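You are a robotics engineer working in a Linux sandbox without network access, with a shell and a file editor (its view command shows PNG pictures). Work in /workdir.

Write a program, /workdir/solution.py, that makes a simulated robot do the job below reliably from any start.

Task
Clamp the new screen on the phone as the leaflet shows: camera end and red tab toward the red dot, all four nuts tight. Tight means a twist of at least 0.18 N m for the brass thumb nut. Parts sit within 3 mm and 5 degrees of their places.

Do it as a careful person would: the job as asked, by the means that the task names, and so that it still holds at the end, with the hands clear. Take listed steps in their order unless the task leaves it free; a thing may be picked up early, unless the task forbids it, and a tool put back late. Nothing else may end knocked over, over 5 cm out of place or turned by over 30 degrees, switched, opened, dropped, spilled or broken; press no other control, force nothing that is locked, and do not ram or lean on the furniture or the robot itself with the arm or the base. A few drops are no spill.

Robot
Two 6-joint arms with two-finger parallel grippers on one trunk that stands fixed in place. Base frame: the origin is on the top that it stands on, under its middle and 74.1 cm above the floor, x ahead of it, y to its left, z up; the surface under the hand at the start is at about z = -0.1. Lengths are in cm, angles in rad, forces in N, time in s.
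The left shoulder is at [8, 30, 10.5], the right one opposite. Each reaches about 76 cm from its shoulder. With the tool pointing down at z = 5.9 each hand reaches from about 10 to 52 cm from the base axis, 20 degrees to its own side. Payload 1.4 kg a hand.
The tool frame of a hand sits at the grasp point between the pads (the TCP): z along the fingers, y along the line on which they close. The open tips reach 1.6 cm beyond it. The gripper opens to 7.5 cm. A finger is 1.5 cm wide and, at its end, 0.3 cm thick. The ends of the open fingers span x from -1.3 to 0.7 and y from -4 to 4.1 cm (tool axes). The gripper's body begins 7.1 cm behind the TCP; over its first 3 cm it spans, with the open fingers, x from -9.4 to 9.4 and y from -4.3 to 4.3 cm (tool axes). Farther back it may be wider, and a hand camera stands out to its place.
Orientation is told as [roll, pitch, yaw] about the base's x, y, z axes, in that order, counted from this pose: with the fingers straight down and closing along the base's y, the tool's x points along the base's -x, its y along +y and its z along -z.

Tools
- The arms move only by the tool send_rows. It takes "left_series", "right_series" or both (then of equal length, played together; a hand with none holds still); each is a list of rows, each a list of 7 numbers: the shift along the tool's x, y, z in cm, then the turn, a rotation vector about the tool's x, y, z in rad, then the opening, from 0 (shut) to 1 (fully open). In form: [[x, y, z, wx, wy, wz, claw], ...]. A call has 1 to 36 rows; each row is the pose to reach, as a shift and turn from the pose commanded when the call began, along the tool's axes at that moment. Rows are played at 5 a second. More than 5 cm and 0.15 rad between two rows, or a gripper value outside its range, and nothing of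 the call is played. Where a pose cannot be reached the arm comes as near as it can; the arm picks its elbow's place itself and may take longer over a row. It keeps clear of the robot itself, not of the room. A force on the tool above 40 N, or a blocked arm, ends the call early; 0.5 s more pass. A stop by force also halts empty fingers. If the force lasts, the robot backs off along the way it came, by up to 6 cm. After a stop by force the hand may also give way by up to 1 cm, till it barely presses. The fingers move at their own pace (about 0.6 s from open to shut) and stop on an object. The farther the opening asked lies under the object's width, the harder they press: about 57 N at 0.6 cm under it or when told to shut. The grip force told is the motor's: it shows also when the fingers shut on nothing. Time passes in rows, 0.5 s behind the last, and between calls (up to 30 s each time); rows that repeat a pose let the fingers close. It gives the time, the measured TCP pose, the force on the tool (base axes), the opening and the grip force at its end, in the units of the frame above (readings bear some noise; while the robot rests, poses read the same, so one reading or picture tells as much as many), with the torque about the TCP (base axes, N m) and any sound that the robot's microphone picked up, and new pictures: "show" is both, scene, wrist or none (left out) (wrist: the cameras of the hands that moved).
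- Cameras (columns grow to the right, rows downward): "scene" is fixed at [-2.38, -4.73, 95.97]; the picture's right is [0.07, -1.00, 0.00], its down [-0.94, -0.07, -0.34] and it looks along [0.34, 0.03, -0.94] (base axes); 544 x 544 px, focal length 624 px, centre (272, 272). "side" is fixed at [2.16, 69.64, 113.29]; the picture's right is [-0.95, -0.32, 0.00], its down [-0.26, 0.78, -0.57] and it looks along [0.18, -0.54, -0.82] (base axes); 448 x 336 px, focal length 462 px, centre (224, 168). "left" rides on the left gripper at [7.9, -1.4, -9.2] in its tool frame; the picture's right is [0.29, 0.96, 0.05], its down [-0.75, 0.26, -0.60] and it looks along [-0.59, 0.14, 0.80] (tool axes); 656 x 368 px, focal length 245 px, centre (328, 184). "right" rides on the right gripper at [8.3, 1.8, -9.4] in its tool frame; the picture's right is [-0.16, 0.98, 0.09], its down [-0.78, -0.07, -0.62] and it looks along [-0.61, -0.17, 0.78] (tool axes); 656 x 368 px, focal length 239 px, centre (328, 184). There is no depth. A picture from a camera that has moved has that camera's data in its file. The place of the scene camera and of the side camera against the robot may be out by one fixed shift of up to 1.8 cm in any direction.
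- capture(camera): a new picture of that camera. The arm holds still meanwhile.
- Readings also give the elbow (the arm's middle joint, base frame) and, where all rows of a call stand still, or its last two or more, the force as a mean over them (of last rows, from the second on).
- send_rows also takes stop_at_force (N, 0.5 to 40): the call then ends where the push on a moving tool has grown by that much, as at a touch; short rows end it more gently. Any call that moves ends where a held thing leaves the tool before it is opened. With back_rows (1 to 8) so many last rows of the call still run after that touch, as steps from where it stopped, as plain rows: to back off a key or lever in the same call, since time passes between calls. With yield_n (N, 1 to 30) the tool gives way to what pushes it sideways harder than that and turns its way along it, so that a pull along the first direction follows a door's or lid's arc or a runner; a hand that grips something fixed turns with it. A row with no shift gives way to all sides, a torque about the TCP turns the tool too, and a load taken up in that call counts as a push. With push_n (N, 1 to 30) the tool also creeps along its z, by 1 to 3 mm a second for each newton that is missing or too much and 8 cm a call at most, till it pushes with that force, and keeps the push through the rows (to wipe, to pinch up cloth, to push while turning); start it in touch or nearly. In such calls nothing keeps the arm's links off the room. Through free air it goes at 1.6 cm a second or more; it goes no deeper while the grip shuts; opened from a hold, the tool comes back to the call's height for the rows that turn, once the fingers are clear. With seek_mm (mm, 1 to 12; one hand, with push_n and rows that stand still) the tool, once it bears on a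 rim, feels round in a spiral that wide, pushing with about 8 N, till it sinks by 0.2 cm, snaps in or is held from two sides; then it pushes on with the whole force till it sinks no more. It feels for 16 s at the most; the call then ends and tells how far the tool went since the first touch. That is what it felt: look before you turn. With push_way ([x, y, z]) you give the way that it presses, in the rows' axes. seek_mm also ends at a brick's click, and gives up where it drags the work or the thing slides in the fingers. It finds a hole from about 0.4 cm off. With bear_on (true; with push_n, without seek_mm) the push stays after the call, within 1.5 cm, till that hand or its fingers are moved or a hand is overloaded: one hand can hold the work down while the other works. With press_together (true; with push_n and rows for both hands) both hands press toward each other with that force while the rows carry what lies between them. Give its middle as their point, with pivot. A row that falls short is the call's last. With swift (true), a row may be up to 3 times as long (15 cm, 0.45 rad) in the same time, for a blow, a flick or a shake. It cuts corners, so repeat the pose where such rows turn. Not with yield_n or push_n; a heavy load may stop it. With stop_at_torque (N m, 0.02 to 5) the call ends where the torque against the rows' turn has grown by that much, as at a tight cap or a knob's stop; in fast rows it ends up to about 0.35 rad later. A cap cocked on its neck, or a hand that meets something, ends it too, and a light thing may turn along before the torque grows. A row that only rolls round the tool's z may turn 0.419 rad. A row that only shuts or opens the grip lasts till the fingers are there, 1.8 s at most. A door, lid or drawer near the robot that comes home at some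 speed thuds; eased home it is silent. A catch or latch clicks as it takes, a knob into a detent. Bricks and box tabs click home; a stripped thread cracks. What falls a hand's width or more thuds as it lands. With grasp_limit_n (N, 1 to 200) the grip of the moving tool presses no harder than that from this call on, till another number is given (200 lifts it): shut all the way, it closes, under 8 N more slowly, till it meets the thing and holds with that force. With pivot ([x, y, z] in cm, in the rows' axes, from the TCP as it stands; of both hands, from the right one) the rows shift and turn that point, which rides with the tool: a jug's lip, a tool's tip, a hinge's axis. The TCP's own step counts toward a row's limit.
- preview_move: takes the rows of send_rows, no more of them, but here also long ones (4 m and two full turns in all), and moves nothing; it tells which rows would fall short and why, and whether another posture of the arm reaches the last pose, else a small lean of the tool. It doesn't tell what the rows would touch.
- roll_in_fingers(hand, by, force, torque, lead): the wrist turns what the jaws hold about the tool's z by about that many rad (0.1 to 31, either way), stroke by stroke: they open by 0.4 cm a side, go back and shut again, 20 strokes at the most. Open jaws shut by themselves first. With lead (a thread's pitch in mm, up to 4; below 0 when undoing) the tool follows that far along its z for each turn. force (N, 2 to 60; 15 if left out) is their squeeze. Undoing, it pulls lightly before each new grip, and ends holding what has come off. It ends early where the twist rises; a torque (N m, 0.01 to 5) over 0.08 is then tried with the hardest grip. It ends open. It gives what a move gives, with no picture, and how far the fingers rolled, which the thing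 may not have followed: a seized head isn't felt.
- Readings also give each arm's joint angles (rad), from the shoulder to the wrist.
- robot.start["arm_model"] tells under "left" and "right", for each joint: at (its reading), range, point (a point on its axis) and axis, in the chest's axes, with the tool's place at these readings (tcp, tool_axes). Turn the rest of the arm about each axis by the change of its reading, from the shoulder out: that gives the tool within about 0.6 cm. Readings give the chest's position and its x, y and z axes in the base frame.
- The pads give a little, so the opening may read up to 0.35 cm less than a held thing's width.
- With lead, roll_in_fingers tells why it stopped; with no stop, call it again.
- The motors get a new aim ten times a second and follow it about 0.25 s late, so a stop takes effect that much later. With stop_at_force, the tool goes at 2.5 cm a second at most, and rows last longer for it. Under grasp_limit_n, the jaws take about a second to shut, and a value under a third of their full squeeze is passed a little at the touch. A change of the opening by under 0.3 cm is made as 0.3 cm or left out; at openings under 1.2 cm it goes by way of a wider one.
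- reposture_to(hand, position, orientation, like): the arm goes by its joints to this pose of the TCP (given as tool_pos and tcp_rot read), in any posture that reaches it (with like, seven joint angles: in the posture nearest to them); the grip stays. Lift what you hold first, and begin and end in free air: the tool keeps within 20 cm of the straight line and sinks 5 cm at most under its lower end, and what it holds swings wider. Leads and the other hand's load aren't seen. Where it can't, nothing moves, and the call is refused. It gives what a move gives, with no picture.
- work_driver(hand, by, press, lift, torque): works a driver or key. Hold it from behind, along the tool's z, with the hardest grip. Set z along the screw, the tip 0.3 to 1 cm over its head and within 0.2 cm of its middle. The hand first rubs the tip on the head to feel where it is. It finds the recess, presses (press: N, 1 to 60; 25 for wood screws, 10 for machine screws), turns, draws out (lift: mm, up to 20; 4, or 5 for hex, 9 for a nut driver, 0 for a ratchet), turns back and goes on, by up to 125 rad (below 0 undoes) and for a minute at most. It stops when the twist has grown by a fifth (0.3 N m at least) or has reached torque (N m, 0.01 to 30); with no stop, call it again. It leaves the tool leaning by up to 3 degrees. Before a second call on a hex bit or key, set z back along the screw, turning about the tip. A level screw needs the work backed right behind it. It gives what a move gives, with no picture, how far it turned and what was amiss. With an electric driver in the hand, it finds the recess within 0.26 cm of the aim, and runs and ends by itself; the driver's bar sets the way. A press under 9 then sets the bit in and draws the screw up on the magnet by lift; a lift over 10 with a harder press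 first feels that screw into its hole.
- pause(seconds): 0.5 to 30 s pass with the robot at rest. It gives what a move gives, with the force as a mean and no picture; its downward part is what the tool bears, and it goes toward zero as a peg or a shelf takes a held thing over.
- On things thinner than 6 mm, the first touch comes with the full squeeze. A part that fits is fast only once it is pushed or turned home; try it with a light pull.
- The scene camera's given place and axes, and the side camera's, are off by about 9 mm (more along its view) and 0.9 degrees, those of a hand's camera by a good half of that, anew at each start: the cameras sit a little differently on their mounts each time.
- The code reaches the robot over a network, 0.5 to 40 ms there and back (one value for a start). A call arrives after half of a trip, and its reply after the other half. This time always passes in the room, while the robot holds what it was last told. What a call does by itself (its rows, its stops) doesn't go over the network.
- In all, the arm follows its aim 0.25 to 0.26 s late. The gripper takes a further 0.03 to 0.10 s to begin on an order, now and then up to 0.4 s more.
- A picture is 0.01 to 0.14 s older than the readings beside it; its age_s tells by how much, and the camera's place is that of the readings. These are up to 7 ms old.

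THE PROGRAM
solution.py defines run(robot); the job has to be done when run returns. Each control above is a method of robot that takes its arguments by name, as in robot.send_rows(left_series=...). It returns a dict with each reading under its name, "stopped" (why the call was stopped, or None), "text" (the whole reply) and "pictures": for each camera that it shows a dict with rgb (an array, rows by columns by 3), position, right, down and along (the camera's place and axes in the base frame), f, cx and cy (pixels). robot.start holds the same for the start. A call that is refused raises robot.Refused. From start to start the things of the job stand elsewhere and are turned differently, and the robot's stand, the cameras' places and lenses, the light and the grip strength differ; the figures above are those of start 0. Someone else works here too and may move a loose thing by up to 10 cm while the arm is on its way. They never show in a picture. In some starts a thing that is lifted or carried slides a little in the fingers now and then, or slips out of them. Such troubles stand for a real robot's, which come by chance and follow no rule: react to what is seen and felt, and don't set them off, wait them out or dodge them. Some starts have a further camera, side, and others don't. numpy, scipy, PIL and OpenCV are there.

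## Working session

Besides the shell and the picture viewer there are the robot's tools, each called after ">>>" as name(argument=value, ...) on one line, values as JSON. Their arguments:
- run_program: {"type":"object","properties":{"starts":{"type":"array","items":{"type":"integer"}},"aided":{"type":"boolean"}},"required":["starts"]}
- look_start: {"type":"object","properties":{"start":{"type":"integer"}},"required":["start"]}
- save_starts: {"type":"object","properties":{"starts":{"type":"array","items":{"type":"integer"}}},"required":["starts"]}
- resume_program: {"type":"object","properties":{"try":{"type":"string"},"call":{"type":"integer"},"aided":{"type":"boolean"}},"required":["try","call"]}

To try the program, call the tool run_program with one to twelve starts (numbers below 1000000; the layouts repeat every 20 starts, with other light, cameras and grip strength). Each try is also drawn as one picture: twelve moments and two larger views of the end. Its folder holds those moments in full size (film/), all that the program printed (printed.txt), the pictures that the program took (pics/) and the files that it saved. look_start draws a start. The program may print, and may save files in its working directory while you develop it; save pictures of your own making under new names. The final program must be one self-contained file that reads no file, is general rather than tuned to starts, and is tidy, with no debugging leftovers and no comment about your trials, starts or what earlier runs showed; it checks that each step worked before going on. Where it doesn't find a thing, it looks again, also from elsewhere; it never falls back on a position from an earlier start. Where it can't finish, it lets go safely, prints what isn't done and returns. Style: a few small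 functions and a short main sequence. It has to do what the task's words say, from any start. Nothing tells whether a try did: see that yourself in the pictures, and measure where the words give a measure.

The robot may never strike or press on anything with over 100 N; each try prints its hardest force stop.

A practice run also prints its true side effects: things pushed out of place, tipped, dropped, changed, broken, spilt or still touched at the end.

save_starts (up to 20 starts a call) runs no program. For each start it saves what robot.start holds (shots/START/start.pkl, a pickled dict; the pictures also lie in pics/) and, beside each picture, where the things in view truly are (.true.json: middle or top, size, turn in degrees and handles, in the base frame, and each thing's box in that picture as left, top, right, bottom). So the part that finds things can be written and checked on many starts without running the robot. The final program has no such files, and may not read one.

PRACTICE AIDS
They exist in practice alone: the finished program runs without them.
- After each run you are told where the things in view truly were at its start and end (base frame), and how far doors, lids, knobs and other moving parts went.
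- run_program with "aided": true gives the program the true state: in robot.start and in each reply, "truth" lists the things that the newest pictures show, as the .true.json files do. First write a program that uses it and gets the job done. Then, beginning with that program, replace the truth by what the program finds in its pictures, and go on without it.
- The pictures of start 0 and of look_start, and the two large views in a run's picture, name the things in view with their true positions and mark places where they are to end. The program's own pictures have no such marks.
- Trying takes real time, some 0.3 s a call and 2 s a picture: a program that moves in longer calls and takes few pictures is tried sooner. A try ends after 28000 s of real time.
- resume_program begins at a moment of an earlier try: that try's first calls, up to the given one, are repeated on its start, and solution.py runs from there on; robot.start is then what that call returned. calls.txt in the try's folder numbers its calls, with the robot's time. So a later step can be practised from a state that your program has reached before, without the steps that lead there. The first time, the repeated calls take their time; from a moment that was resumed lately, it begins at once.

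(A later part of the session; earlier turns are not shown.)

View /workdir/v/a.png

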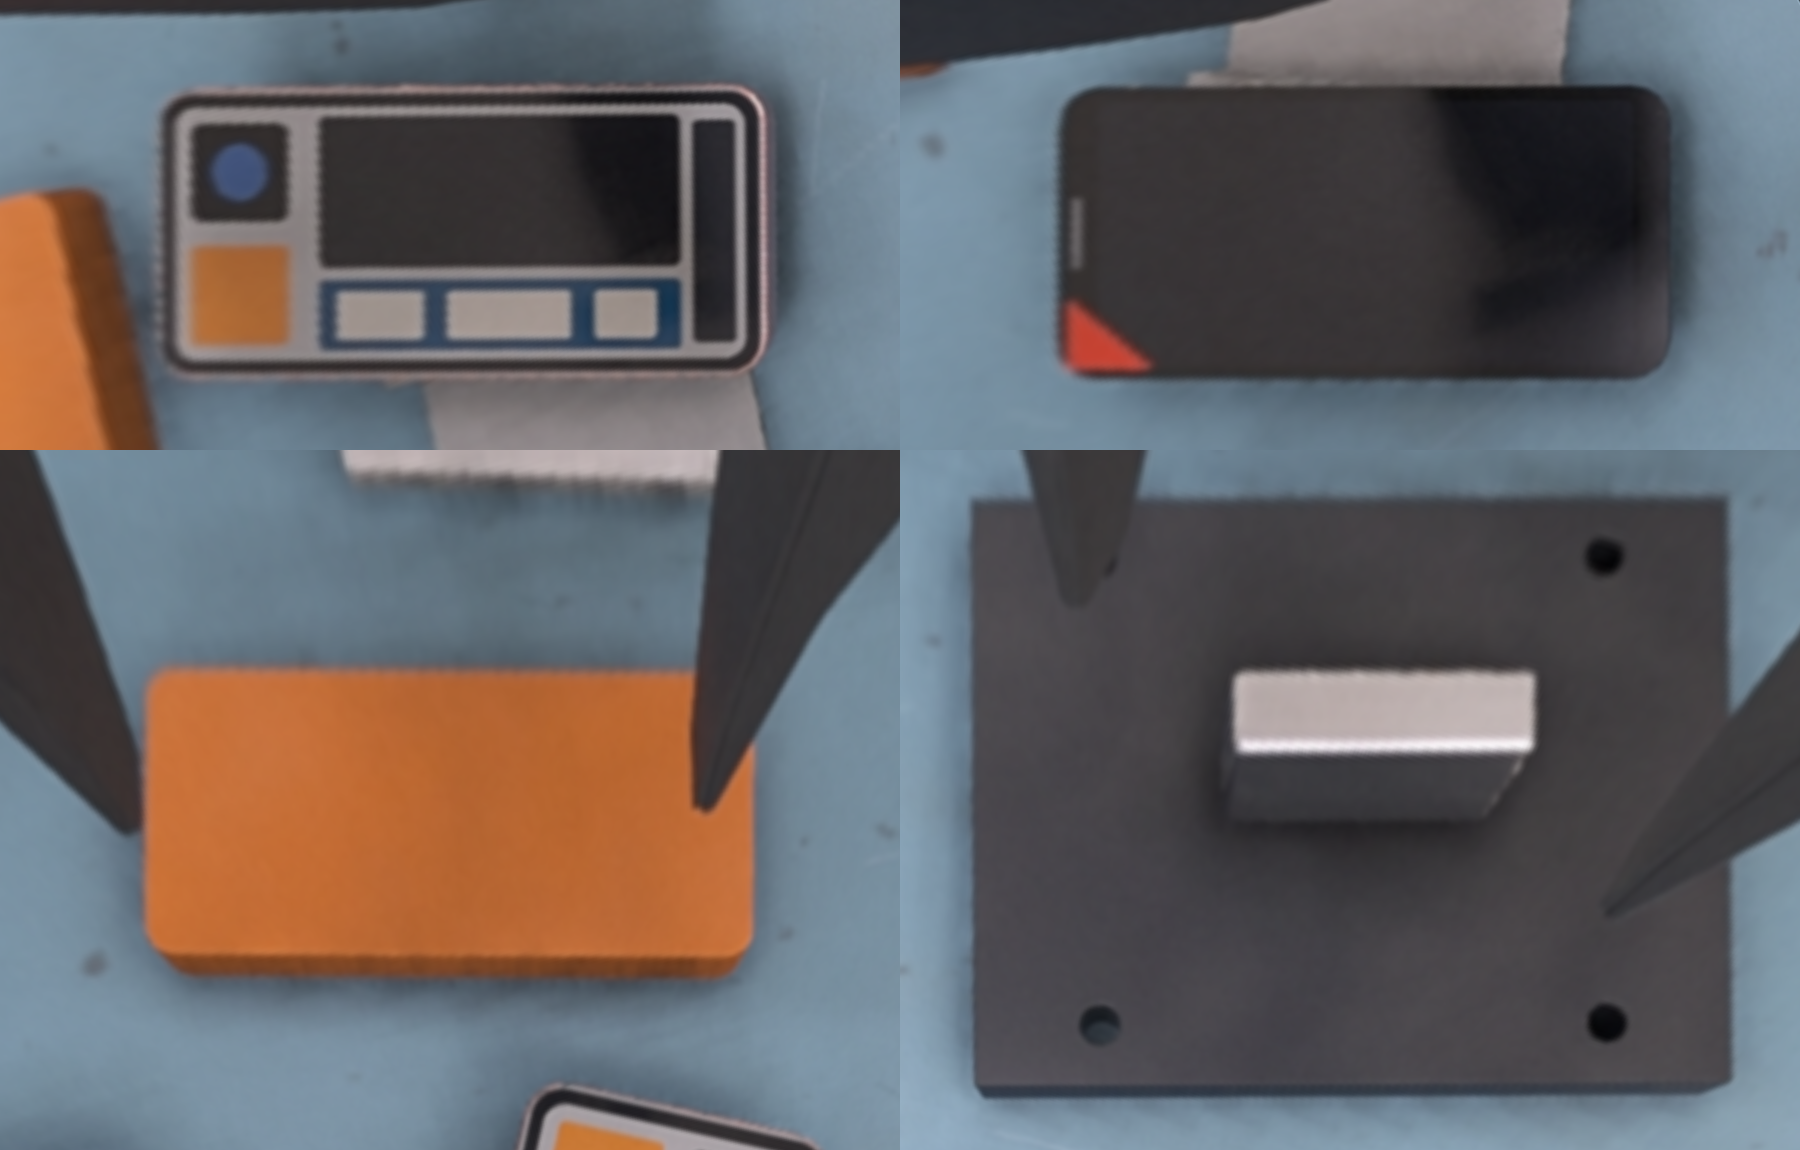

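```bash
cd /workdir && ls && wc -l src/* dev/* && cat src/10_geometry.py src/20_shapes.py src/25_parts.py
```

```text
dev
mont.py
pics
runs
shots
solution.py
src
start0
v
        70 src/10_geometry.py
        94 src/20_shapes.py
        12 src/25_parts.py
       102 src/30_vision.py
       106 src/40_arm.py
        43 src/45_survey.py
        25 dev/ba.py
    536073 dev/cams.pkl
        44 dev/e2.py
        25 dev/e3.py
         1 dev/fing.pkl
        34 dev/kin.py
        19 dev/lib.py
        15 dev/t1.py
        31 dev/t10.py
        13 dev/t11.py
         7 dev/t12.py
        21 dev/t2.py
        24 dev/t3.py
        27 dev/t4.py
        20 dev/t5.py
        22 dev/t6.py
        56 dev/t7.py
        30 dev/t8.py
        14 dev/t9.py
        35 dev/trace.py
   1379645 dev/views.pkl
   1379776 dev/views2.pkl
   1379436 dev/views3.pkl
        31 dev/vis0.py
        94 dev/vis1.py
   4675945 total
"""Clamp the new screen on the phone: phone, screen, pad, sleeves, plate, nuts.

Lengths are in cm and angles in rad; a pose is a 4 x 4 matrix.
"""
from collections import namedtuple
from itertools import product

import cv2
import numpy as np
from numpy.linalg import inv, norm
from scipy.spatial.transform import Rotation

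UP = np.array([0.0, 0.0, 1.0])
FINGERS_DOWN = np.diag([-1.0, 1.0, -1.0, 1.0])
CORNERS = ((1, 1), (-1, 1), (-1, -1), (1, -1))


class Trouble(Exception):
    """A step did not work."""


# ---------------------------------------------------------------- poses

def frame(shift=(0, 0, 0), turn=(0, 0, 0)):
    pose = np.eye(4)
    pose[:3, :3] = cv2.Rodrigues(np.array(turn, float))[0]
    pose[:3, 3] = shift
    return pose


def difference(a, b):
    """Shift and turn that lead from pose a to pose b, in the axes of a."""
    step = inv(a) @ b
    return np.r_[step[:3, 3], Rotation.from_matrix(step[:3, :3]).as_rotvec()]


def apply(pose, points):
    return np.asarray(points) @ pose[:3, :3].T + pose[:3, 3]


def raised(pose, height):
    return frame(height * UP) @ pose


def scaled(pose, factor):
    return frame(pose[:3, 3] * (factor - 1)) @ pose


def heading(pose):
    return np.arctan2(pose[1, 0], pose[0, 0])


def levelled(pose):
    return frame(pose[:3, 3], heading(pose) * UP)


def tilt(pose):
    return np.arccos(np.clip(abs(pose[2, 2]), 0, 1))


def apart(a, b):
    """Level distance between two poses."""
    return norm(a[:2, 3] - b[:2, 3])


def tool_at(point, yaw=0.0, lean=0.0):
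    """Fingers down at a point; a lean tips them away from the hand's camera."""
    return frame(point, yaw * UP) @ frame(turn=(0, -lean, 0)) @ FINGERS_DOWN


# ---------------------------------------------------------------- shapes

GREEN, RED, WARM, PALE, DARK, ANY = range(6)    # how a face differs from its surroundings


class Solid:
    """An upright convex prism. Its outline shows as `tone`, the rim of its top as `rim`."""

    def __init__(self, ring, low, high, tone, rim=None):
        self.ring, self.low, self.high, self.tone, self.rim = np.array(ring, float), low, high, tone, rim
        sides = np.roll(self.ring, -1, 0) - self.ring
        lengths = norm(sides, axis=1)
        self.along = np.c_[sides / lengths[:, None], 0 * lengths]
        self.out = np.cross(self.along, UP)
        counts = (lengths / 0.3).astype(int) + 1
        self.side = np.repeat(np.arange(len(counts)), counts)
        share = np.concatenate([(np.arange(n) + 0.5) / n for n in counts])
        self.marks = np.c_[self.ring[self.side] + share[:, None] * sides[self.side], 0 * share]

    def vertices(self):
        return np.array([[x, y, z] for x, y in self.ring for z in (self.low, self.high)])

    def edges(self, eye):
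        """Rows of point, direction, inward direction and tone for the edges that face the eye."""
        if self.tone is None:
            return np.zeros((0, 10))
        facing = (((eye[:2] - self.ring) * self.out[:, :2]).sum(1) > 0) & (self.high > self.low)
        near, along, out = facing[self.side], self.along[self.side], self.out[self.side]
        one = np.ones(len(near))
        rows = [np.c_[self.marks + self.high * UP, along, -out, self.tone * one][~near],
                np.c_[self.marks + self.low * UP, along, np.outer(one, UP), self.tone * one][near]]
        if self.rim is not None:
            rows.append(np.c_[self.marks + self.high * UP, along, -out, self.rim * one][near])
        for corner in self.ring[facing != np.roll(facing, 1)]:
            rows += [[[*corner, z, *UP, *(self.ring.mean(0) - corner), 0, self.tone]]
                     for z in np.arange(self.low + 0.15, self.high - 0.1, 0.2)]
        return np.vstack(rows)

    def hides(self, eye, points, margin=0.12):
        planes = np.vstack([self.out, UP, -UP])
        gap = np.r_[(self.out[:, :2] * self.ring).sum(1) + margin, self.high - 0.02, -self.low] - points @ planes.T
        rate = (eye - points) @ planes.T + 1e-9
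        return np.where(rate < 0, gap / rate, 0).max(1) < np.where(rate > 0, gap / rate, 1).min(1)


def box(x, y, half_x, half_y, *rest, radius=0.0):
    arc = np.linspace(0, np.pi / 2, 5 if radius else 1)
    return Solid([[x + a * (half_x - radius) + radius * np.cos(t + k * np.pi / 2),
                   y + b * (half_y - radius) + radius * np.sin(t + k * np.pi / 2)]
                  for k, (a, b) in enumerate(CORNERS) for t in arc], *rest)


def disc(x, y, radius, *rest):
    count = 16 if radius < 0.5 else 32
    arc = np.arange(count) * 2 * np.pi / count
    return Solid(np.c_[np.cos(arc), np.sin(arc)] * radius / np.cos(np.pi / count) + [x, y], *rest)


def visible_edges(solids, eye):
    rows = [solid.edges(eye) for solid in solids]
    owner = np.repeat(np.arange(len(rows)), [len(r) for r in rows])
    rows = np.vstack(rows)
    seen = np.ones(len(rows), bool)
    for k, solid in enumerate(solids):
        if solid.high > solid.low:
            seen &= (owner == k) | ~solid.hides(eye, rows[:, :3])
    return rows[seen]


class Fingers:
    """The outline of the open fingers as the hand's camera sees it, in the tool's frame."""
    low = high = 0
    LINE = np.array([[-5.439, 0.219, -3.903], [-0.657, -0.032, 1.401], [0.673, 0.04, 1.61],
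                     [0.548, 0.326, 1.262], [0.561, 0.76, -1.21], [0.557, 2.476, -5.317]])
    STRETCHES = ((0.35, 0.93, 12, (0, 1, 0)), (0.25, 0.75, 4, (0, 1, 0)), (0.45, 0.55, 3, (0, 0, -1)),
                 (0.1, 0.85, 10, (0, -1, 0)), (0.08, 0.85, 14, (0, -1, 0)))

    def __init__(self, width):
        self.half = np.array([0, width / 2, 0])

    def edges(self, eye):
        rows = np.array([[*(a + t * (b - a) + self.half), *(b - a), *inward, DARK]
                         for a, b, (*span, inward) in zip(self.LINE, self.LINE[1:], self.STRETCHES)
                         for t in np.linspace(*span)])
        return np.vstack([rows, rows * ([1, -1, 1] * 3 + [1])])

    def hulls(self):
        knee = [[-2.9, 0.1, -1.3], [0.7, 0.1, -1.3]]
        root = [[0.7, 0.3, -7], [0.7, 2.9, -6], [-7, 0.3, -7]]
        pieces = np.vstack([self.LINE[1:5], knee]), np.vstack([self.LINE[[0, 4, 5]], knee, root])
        body = np.array([[x, y, z] for x, z in ((1.2, -6.4), (-9, -6.4), (1.2, -10)) for y in (-6.5, 6.5)])
        return [(piece + self.half) * [1, side, 1] for piece in pieces for side in (-1, 1)] + [body]


# ---------------------------------------------------------------- the parts, at scale 1
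# A part's origin is the middle of its underside; that of the base lies on top of its slab.
# The red dot, the phone's camera and the red tab all lie toward -x.

SLAB, STUD_TOP = 1.45, 4.29
STUDS = [np.array([a * 5.029, b * 4.623, 0]) for a, b in CORNERS]
BASE = ([box(0, 0, 9.5, 5.983, 0, 0, PALE), box(0, 0, 5.822, 2.2, 0, 0.6, GREEN), disc(-8.345, 0, 0.678, 0.04, 0.04, RED)]
        + [box(a * 6.591, b * 2.616, 0.293, 0.994, 0, 2.116, GREEN) for a, b in CORNERS]
        + [box(a * 6.146, b * 3.317, 0.152, 0.293, 0, 2.116, GREEN) for a, b in CORNERS]
        + [disc(x, y, 0.288, 0, STUD_TOP, ANY) for x, y, _ in STUDS])
```

```bash
cd /workdir && cat src/30_vision.py src/40_arm.py src/45_survey.py
```

```text
# ---------------------------------------------------------------- fitting shapes to pictures

Fit = namedtuple("Fit", "pose share count")     # share and count of the edge points that were met


def tones(colour):
    red, green, blue = np.moveaxis(np.maximum(colour, 0), -1, 0)
    total = red + green + blue + 30
    return np.stack([(green - np.maximum(red, blue)) / total / 0.06, (red - np.maximum(green, blue)) / total / 0.1,
                     (red - blue) / total / 0.15, np.log(red + 20) / 0.15, -np.log(total) / 0.25, 0 * total])


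class Photo:
    """A picture, the pose of its camera, and a mask of what is covered by the hand."""

    def __init__(self, picture):
        self.rgb = cv2.GaussianBlur(np.asarray(picture["rgb"], np.float32), (0, 0), 0.7)
        self.focal, self.centre = picture["f"], np.array([picture["cx"], picture["cy"]]) - 0.5
        axes = np.transpose([picture["right"], picture["down"], picture["along"]])
        self.pose = frame(picture["position"], Rotation.from_matrix(axes).as_rotvec())
        self.covered = np.ones(self.rgb.shape[:2], np.uint8)
        self.covered[4:-4, 4:-4] = 0

    def pixels(self, points):
        return points[..., :2] / np.maximum(points[..., 2:], 0.5) * self.focal + self.centre

    def index(self, pixels):
        height, width = self.covered.shape
        return (np.clip(pixels[..., 1] + 0.5, 0, height - 1).astype(int),
                np.clip(pixels[..., 0] + 0.5, 0, width - 1).astype(int))

    def cover(self, pose, hulls):
        for points in hulls:
            hull = cv2.convexHull(self.pixels(apply(inv(self.pose) @ pose, points)).round().astype(np.int32))
            cv2.fillConvexPoly(self.covered, hull, 1)
            cv2.polylines(self.covered, [hull], True, 1, 6)

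    def outline(self, solids, view):
        """Points, pixels, outward normals and tones of the solids' edges; view is their pose in the camera."""
        rows = visible_edges(solids, inv(view)[:3, 3])
        at, ahead, inside = (self.pixels(apply(view, rows[:, :3] + 0.01 * step))
                             for step in (0, rows[:, 3:6], rows[:, 6:9]))
        normal = (ahead - at)[:, ::-1] * [1, -1]
        normal *= (-np.sign(((inside - at) * normal).sum(1)) / (norm(normal, axis=1) + 1e-12))[:, None]
        return rows[:, :3], at, normal, rows[:, 9].astype(int)

    def nearest_edges(self, at, normal, tone, reach):
        """How far along each normal the picture has an edge of the right tone, and how clear it is."""
        steps = np.arange(-reach - 2.5, reach + 2.6, 0.5)
        lines, aside = at[:, None] + steps[:, None] * normal[:, None], (normal[:, ::-1] * [0.7, -0.7])[:, None]
        colour = sum(cv2.remap(self.rgb, (lines + k * aside).astype(np.float32), None, cv2.INTER_CUBIC,
                               borderMode=cv2.BORDER_REPLICATE) for k in (-1, 1)) / 2
        each = np.arange(len(at))
        level = tones(colour)[tone, each]
        right_way = np.where((tone == ANY)[:, None], 1, np.clip(level[:, 2:-8] - level[:, 8:-2], 0, 1))
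        slope, steps = norm(colour[:, 6:-4] - colour[:, 4:-6], axis=2), steps[6:-6]
        before, here, after = slope[:, :-2], slope[:, 1:-1], slope[:, 2:]
        clear = (here >= before) * (here > after) * (here > 4) * right_way[:, 1:-1] * here / (here + 15)
        best = each, (clear * np.exp(-0.8 * (steps / reach) ** 2)).argmax(1)
        between = np.clip((after - before) / np.maximum(2 * here - before - after, 1e-3), -1, 1) / 4
        return (steps + between)[best], clear[best] * (clear[best] > 0.15)

    def slide(self, solids, view, span):
        """The view, shifted by up to span to where the tones suit the outline best."""
        points, _, normal, tone = self.outline(solids, view)
        some = np.flatnonzero(tone != ANY)
        some = some[::len(some) // 150 + 1]
        points, normal, tone = apply(view, points[some]), normal[some], tone[some]
        across = np.linspace(-span, span, 21)
        ray = points.mean(0) / norm(points.mean(0))
        shifts = np.array([[x, y, 0] + d * ray for x, y, d in product(across, across, across[2::4])])
        at = self.pixels(points + shifts[:, None])
        gap = 1.5 + 0.07 * span * self.focal / points[:, 2].mean()
        level = tones(self.rgb)
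        contrast = level[(tone, *self.index(at - gap * normal))] - level[(tone, *self.index(at + gap * normal))]
        score = (np.clip(contrast, -1, 1) * (self.covered[self.index(at)] == 0)).mean(1)
        return frame(shifts[np.argmax(score - 0.03 * norm(shifts, axis=1) / span)]) @ view

    def fit(self, solids, guess, scale, doubt, span=0.0, reaches=(8, 5, 3, 2, 2)):
        """The pose of the solids, near a guess that has these six standard deviations."""
        start = scaled(inv(self.pose) @ guess, 1 / scale)
        view = self.slide(solids, start, span) if span else start
        firmness = 1 / np.square(doubt)
        for reach in reaches:
            outline = self.outline(solids, view)
            seen = (self.covered[self.index(outline[1])] == 0) & (apply(view, outline[0])[:, 2] > 2)
            if seen.sum() < 10:
                return Fit(guess, 0.0, 0)
            points, at, normal, tone = (values[seen] for values in outline)
            off, clear = self.nearest_edges(at, normal, tone, reach)
            rays = apply(view, points)
            pull = (np.c_[normal, -(normal * rays[:, :2]).sum(1) / rays[:, 2]] * self.focal / rays[:, 2:]) @ view[:3, :3]
            rates, step, moved = np.c_[pull, np.cross(points, pull)], np.zeros(6), difference(start, view)
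            for width in (1, 0.6, 0.35, 0.25, 0.25):
                weighted = rates.T * clear / (1 + ((off - rates @ step) / (width * reach)) ** 2) ** 2 / (0.4 * reach) ** 2
                step = np.linalg.solve(weighted @ rates + np.diag(firmness), weighted @ off - firmness * moved)
            view = view @ frame(step[:3], step[3:])
        met = (clear > 0) & (abs(off - rates @ step) < 1)
        trace_fit(self, at + (rates @ step)[:, None] * normal, met)  #DEV
        return Fit(self.pose @ scaled(view, scale), met.mean(), met.sum())


# ---------------------------------------------------------------- one arm

class Arm:
    """An arm that is steered by its joints, so that their friction and zero errors can be made up for."""
    JOINTS = [0, 1, 3, 4, 5, 6]
    SLACK = np.array([0.008, 0.022, 0.014, 0.012, 0.012, 0.012])    # how far friction keeps a joint from its aim

    def __init__(self, robot, side):
        self.robot, self.side = robot, side
        model, chest = robot.start["arm_model"][side], np.round(robot.start["chest position"], 1)
        self.zero, self.points, self.axes, limits = (np.array(model[key])[self.JOINTS]
                                                     for key in ("at", "point", "axis", "range"))
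        self.points += chest
        self.lowest, self.highest = limits[:, 0] + 0.025, limits[:, 1] - 0.025
        self.tool = frame(model["tcp"] + chest, Rotation.from_matrix(np.transpose(model["tool_axes"])).as_rotvec())
        self.offset = np.zeros(6)                       # true minus read joint angles
        self.joints, self.claw = self.zero, 1.0
        self.note(robot.start)
        self.aim = self.joints
        self.mount = inv(self.pose()) @ Photo(robot.start["pictures"][side]).pose

    def note(self, reply):
        self.reply, self.width = reply, reply[self.side + "_gripper_width"]
        turn = Rotation.from_euler("xyz", reply[self.side + "_tcp_rot"]).as_rotvec()
        rough = np.array(reply[self.side + "_joint angles"])[self.JOINTS]
        pose, rates = self.chain(rough)
        miss = difference(pose, frame(reply[self.side + "_tool_pos"], turn) @ FINGERS_DOWN)
        self.joints = rough + np.clip(np.linalg.solve(rates, miss), -0.01, 0.01)

    def chain(self, joints):
        """The tool's pose and its Jacobian, in the tool's axes."""
        pose, lines = np.eye(4), []
        for axis, point, angle in zip(self.axes, self.points, joints - self.zero):
            lines.append((pose[:3, :3] @ axis, apply(pose, point)))
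            step = frame(turn=axis * angle)
            step[:3, 3] = point - step[:3, :3] @ point
            pose = pose @ step
        pose = pose @ self.tool
        axes, points = np.swapaxes(lines, 0, 1)
        return pose, np.hstack([np.cross(axes, pose[:3, 3] - points) @ pose[:3, :3], axes @ pose[:3, :3]]).T

    def pose(self, joints=None):
        """Where the tool truly is at these readings, by default the latest."""
        return self.chain((self.joints if joints is None else joints) + self.offset)[0]

    def solve(self, target, margin=0.0, joints=None):
        """Readings that bring the tool to the target, and by how much its joints' ends make it miss."""
        if joints is None:
            bearing = np.arctan2(*(target[:2, 3] - self.points[0, :2])[::-1])
            twist = (heading(target @ FINGERS_DOWN) - bearing + np.pi) % (2 * np.pi) - np.pi
            joints = np.r_[bearing * self.axes[0, 2], self.zero[1:5], twist * self.axes[5, 2]]
        low, high, weight = self.lowest + margin, self.highest - margin, np.array([1, 1, 1, 5, 5, 5])
        for _ in range(25):
            joints = np.clip(joints, low, high)
            pose, rates = self.chain(joints + self.offset)
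            miss, rates = difference(pose, target) * weight, rates * weight[:, None]
            step = np.linalg.lstsq(rates, miss, rcond=None)[0]
            free = ~((joints <= low) & (step < 0) | (joints >= high) & (step > 0))
            step = np.linalg.lstsq(rates * free, miss, rcond=None)[0]
            if abs(step).max() < 1e-4:
                break
            joints = joints + step * min(1, 0.5 / abs(step).max())
        return np.clip(joints, low, high), norm(miss)

    def send(self, aims, **options):
        """Play a list of joint aims."""
        for first in range(0, len(aims), 36):
            batch = np.clip(aims[first:first + 36], self.lowest, self.highest)
            origin = self.chain(self.aim)[0]
            rows = [[*difference(origin, self.chain(aim)[0]).tolist(), float(self.claw)] for aim in batch]
            self.note(self.robot.send_rows(**{self.side + "_series": rows}, **options))
            self.aim = batch[-1]
            trace_move(self)  #DEV
            if self.reply["stopped"] or "out of reach" in self.reply["text"]:
                self.aim = self.joints
                raise Trouble(f"the {self.side} arm was stopped ({self.reply['stopped'] or 'out of reach'})")

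    def line(self, start, target, pace):
        """Joint aims along a straight line from the joints `start` to a pose, `pace` cm to a row."""
        goal = self.solve(target, 0.015)[0]
        a, b = self.pose(start), self.pose(goal)
        swing = abs((goal - start) @ self.axes[:, 2]) + norm(a[:3, 2] - b[:3, 2]) + max(tilt(a), tilt(b)) * 0.3
        count = int(max(norm(a[:3, 3] - b[:3, 3]) / pace, swing / 0.11, abs(goal - start).max() / 0.15)) + 1
        aims = []
        for share in np.arange(1, count) / count:
            between = start + share * (goal - start)
            pose = self.pose(between)
            pose[:3, 3] = a[:3, 3] + share * (b - a)[:3, 3]
            aims.append(self.solve(pose, 0.015, between)[0])
        return aims + [goal]

    def move(self, *targets, pace=3.0, **options):
        aims = [self.joints]
        for target in targets:
            aims += self.line(aims[-1], target, pace)
        lead = np.clip(np.diff(aims, axis=0) * 3, -0.7 * self.SLACK, 0.7 * self.SLACK)
        aims = list(aims[1:] + lead)
        self.send(aims + aims[-1:] * 2, **options)

    def look(self):
        photo = Photo(self.robot.capture(camera=self.side)["pictures"][self.side])
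        photo.pose = self.pose() @ self.mount
        trace_photo(self, photo)  #DEV
        return photo


# ---------------------------------------------------------------- where the base and the arms truly are

class Survey:
    """A Kalman filter over both arms' joint offsets, the pose of the base and the size of the parts."""
    NOISE = np.diag(np.square([0.1, 0.1, 0.1, 0.004, 0.004, 0.005]))
    DRIFT = np.diag(np.square([0.0005] * 12 + [0.015, 0.015, 0, 0.001, 0]))
    SHOVE = np.diag(np.square([0] * 12 + [1, 1, 0, 0.1, 0]))

    def __init__(self, arms, base, scale):
        self.arms = arms
        self.adopt(np.r_[np.zeros(12), base[:3, 3], heading(base), scale])
        self.spread = np.diag(np.square([0] * 12 + [2, 2, 0.6, 0.03, 0.02]))
        for k, arm in enumerate(arms):      # the offsets turn the tool much more than they shift it
            shifts = arm.chain(arm.zero)[1][:3] / 0.8
            loose = np.diag(1 / np.square([0.04, 0.04, 0.04, 0.06, 0.06, 0.09]))
            self.spread[6 * k:6 * k + 6, 6 * k:6 * k + 6] = inv(loose + shifts.T @ shifts)

    def adopt(self, state):
        self.state, self.base, self.scale = state, frame(state[12:15], state[15] * UP), state[16]
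        self.bench = state[14] - SLAB * self.scale
        self.arms[0].offset, self.arms[1].offset = state[:6], state[6:12]

    def update(self, arm, view):
        """Take in the pose of the base as the arm's camera sees it."""
        view, before = scaled(view, 1 / self.scale), self.state

        def misfit(state):
            self.adopt(state)
            return difference(arm.pose(), self.base @ inv(arm.mount @ scaled(view, self.scale)))

        state, spread = before, self.spread + self.DRIFT
        for turn in range(3):
            miss = misfit(state)
            rates = np.transpose([(misfit(state + step) - miss) / 1e-5 for step in np.eye(17) * 1e-5])
            if turn == 0 and miss @ np.linalg.solve(rates @ spread @ rates.T + self.NOISE, miss) > 25:
                spread = spread + self.SHOVE
            gain = spread @ rates.T @ inv(rates @ spread @ rates.T + self.NOISE)
            if turn == 0: trace("survey miss", miss * [10, 10, 10, 1e3, 1e3, 1e3])  #DEV
            state = before - gain @ (miss + rates @ (before - state))
        self.spread = spread - gain @ rates @ spread
        self.adopt(state)
```

```bash
cd /workdir && cat dev/trace.py dev/lib.py dev/e3.py; cat mont.py
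```

```text
import pickle, os, time
np.set_printoptions(precision=2, suppress=True, linewidth=200)
TR = dict(n=0, log=None, robot=None, last=None, calls=0, t=0)
def trace(*a):
    if TR['log'] is None: TR['log'] = open('trace.txt', 'w')
    print(f"[{TR['calls']} {TR['t']:.0f}s]", *[round(float(x), 3) if isinstance(x, (float, np.floating)) else x for x in a], file=TR['log'], flush=True)
def trace_move(arm):
    r = arm.reply; TR['t'] = r['t']
    trace('  mv', arm.side[0], arm.pose()[:3, 3], 'lag', ((arm.aim - arm.joints) * 1000).round().astype(int), 'F', r[arm.side + '_ft_force'], 'w', arm.width, r[arm.side + '_grasp_force'],
          [(k, v) for k, v in r.items() if not k.startswith(('left_', 'right_', 'chest', 'text', 'truth', 'pictures')) and 'joints allow' not in k and k != 't' and v] or '')
def trace_photo(arm, photo):
    os.makedirs('dbg', exist_ok=True)
    photo.name = f"dbg/{TR['calls']:04d}_{arm.side[0] if arm else 's'}"
    if arm: pickle.dump(dict(pic=TR['last'], pose=photo.pose, mount=arm.mount, width=arm.width, joints=arm.joints, offset=arm.offset, side=arm.side, state=TR['survey'].state if TR.get('survey') else None), open(photo.name + '.pkl', 'wb'))
def trace_fit(photo, at, met):
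    if not hasattr(photo, 'name'): return
    if not hasattr(photo, 'im'):
        im = np.clip(photo.rgb[:, :, ::-1], 0, 255).astype(np.uint8)
        photo.im = cv2.resize(im, None, fx=2, fy=2, interpolation=cv2.INTER_CUBIC)
    for p, g in zip(at, met):
        cv2.circle(photo.im, tuple((np.clip((p + .5) * 2 - .5, -99, 3000) * 4).round().astype(int).tolist()), 3, (255, 0, 255) if g else (0, 255, 255), -1, cv2.LINE_AA, 2)
    cv2.imwrite(photo.name + '.jpg', photo.im, [cv2.IMWRITE_JPEG_QUALITY, 88])
class Spy:
    def __init__(s, robot): s.r = robot; s.start = robot.start; s.Refused = robot.Refused; s.truth = robot.start.get('truth'); TR['robot'] = s
    def __getattr__(s, name):
        def call(**k):
            r = getattr(s.r, name)(**k); TR['calls'] += 1
            if r.get('pictures'):
                p = list(r['pictures'].values())[0]
                TR['last'] = dict(p, rgb=None, png=sorted(os.listdir('pics'), key=lambda f: (int(f.split('_')[0]), f.endswith('png')))[-1])
                s.truth = r.get('truth')
            return r
        return call
def true(name):
    return [(t['centre'], t['yaw'], t['tilt']) for t in (TR['robot'].truth or []) if name in t['name'].split()]
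import pickle,sys,glob,json,os,re
for f in sorted(glob.glob('/workdir/src/*.py')): exec(compile(open(f).read(),f,'exec'))
sys.path.append('/workdir');from mont import mont
np.set_printoptions(precision=3,suppress=True,linewidth=190)
def trace(*a): pass
def trace_fit(photo,at,met): photo.marks=getattr(photo,'marks',[])+[(at,met)]
def load(path):
    d=pickle.load(open(path if path.endswith('pkl') else path+'.pkl','rb'));run=os.path.dirname(os.path.dirname(path))
    d['pic']['rgb']=cv2.imread(f"{run}/pics/{d['pic']['png']}")[:,:,::-1]
    ph=Photo(d['pic']);ph.pose=d['pose'];ph.d=d;ph.tool=d['pose']@inv(d['mount']);ph.cover(ph.tool,Fingers(d['width']).hulls());return ph
def draw(ph,z=2,last=None):
    im=cv2.resize(np.clip(ph.rgb[:,:,::-1],0,255).astype(np.uint8),None,fx=z,fy=z,interpolation=cv2.INTER_CUBIC)
    for at,met in getattr(ph,'marks',[])[last:]:
        for p,g in zip(at,met): cv2.circle(im,tuple((np.clip((p+.5)*z-.5,-99,4000)*4).round().astype(int).tolist()),4,(255,0,255) if g else (0,255,255),-1,cv2.LINE_AA,2)
    return im
def rect(ph,P,hx,hy,res,sc=1):
    x,y=np.meshgrid(np.arange(-hx,hx,res),-np.arange(-hy,hy,res))
    uv=ph.pixels(apply(inv(ph.pose)@P,np.stack([x,y,0*x],-1)*sc)).astype(np.float32)
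    return np.clip(cv2.remap(ph.rgb,uv,None,cv2.INTER_CUBIC)[:,:,::-1],0,255).astype(np.uint8)
def run(robot):
    robot=Spy(robot);arms=[Arm(robot,s) for s in('left','right')]
    T={}
    for t in robot.start['truth']: T.setdefault(t['name'].split()[-1],[]).append(frame(t['centre'][:2]+[t['foot_top_z'][0]],np.radians(t['yaw'])*UP))
    sc=robot.start['truth'][0]['size'][0]/19
    sv=TR['survey']=Survey(arms,raised(T['base'][0],SLAB*sc),sc)
    trace('true',sv.state[12:])
    for arm in arms:
        ph=arm.look();f=ph.fit([Fingers(arm.width)],arm.pose(),1,[.5,.5,.5,.007,.007,.007],1.2);arm.mount=inv(f.pose)@ph.pose
    def view(arm,P,twist,back,h):
        yaw=np.arctan2(*(P[:2,3]-arm.points[0,:2])[::-1])+twist
        arm.move(tool_at([*P[:2,3],h],yaw)@frame([back,0,0]))
        ph=arm.look();ph.cover(arm.pose(),Fingers(arm.width).hulls());return ph
    for arm in arms:
        home=arm.pose()
        for i,(tw,back,h) in enumerate(((0,4,11),(1.2,3,9),(-1.2,3,9),(0,8,8))):
            ph=view(arm,sv.base,tw,back,h);f=ph.fit(BASE,sv.base,sv.scale,[2,2,2,.1,.1,.1],3 if i<2 else 1,(20,14,10,8,5,3,2,2))
            trace('base',f.share,f.count);sv.update(arm,inv(ph.pose)@f.pose);trace(sv.state[:12]*1000,sv.state[12:16],sv.scale)
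        for n in (['phone','screen','pad','plate'] if arm.side=='left' else ['sleeve','nut']):
            for P in [P for P in T[n] if 16<norm(P[:2,3]-arm.points[0,:2])<46 and norm(P[:2,3])>22][:2]:
                for tw,back,h in ((0,4,8),(1.,2,6),(-1.,1,6)):
                    ph=view(arm,P,tw,back,h+(n=='plate'));trace('view',n,ph.name,*P[:3,3],heading(P))
                arm.move(raised(arm.pose(),3))
        arm.move(home)
    print('done')
#!/usr/bin/env python3
"""mont.py out cols scale files...  (file may be path:x0,y0,x1,y1)"""
import sys,cv2,numpy as np,os
def mont(ims,cols,out,scale=1,names=None):
    ims=[cv2.resize(i,None,fx=scale,fy=scale,interpolation=cv2.INTER_CUBIC if scale>1 else cv2.INTER_AREA) if scale!=1 else i.copy() for i in ims]
    h=max(i.shape[0] for i in ims);w=max(i.shape[1] for i in ims)
    rows=(len(ims)+cols-1)//cols
    M=np.zeros((rows*h,cols*w,3),np.uint8)
    for k,i in enumerate(ims):
        if names: cv2.putText(i,names[k],(3,12),0,.42,(0,0,0),3);cv2.putText(i,names[k],(3,12),0,.42,(0,255,255),1)
        M[k//cols*h:k//cols*h+i.shape[0],k%cols*w:k%cols*w+i.shape[1]]=i
    cv2.imwrite(out,M)
if __name__=='__main__':
    ims=[];names=[]
    for f in sys.argv[4:]:
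        f,_,c=f.partition(':'); i=cv2.imread(f)
        if c: x0,y0,x1,y1=map(int,c.split(',')); i=i[y0:y1,x0:x1]
        ims.append(i);names.append(os.path.basename(f)[:-4])
    mont(ims,int(sys.argv[2]),sys.argv[1],float(sys.argv[3]),names)
```

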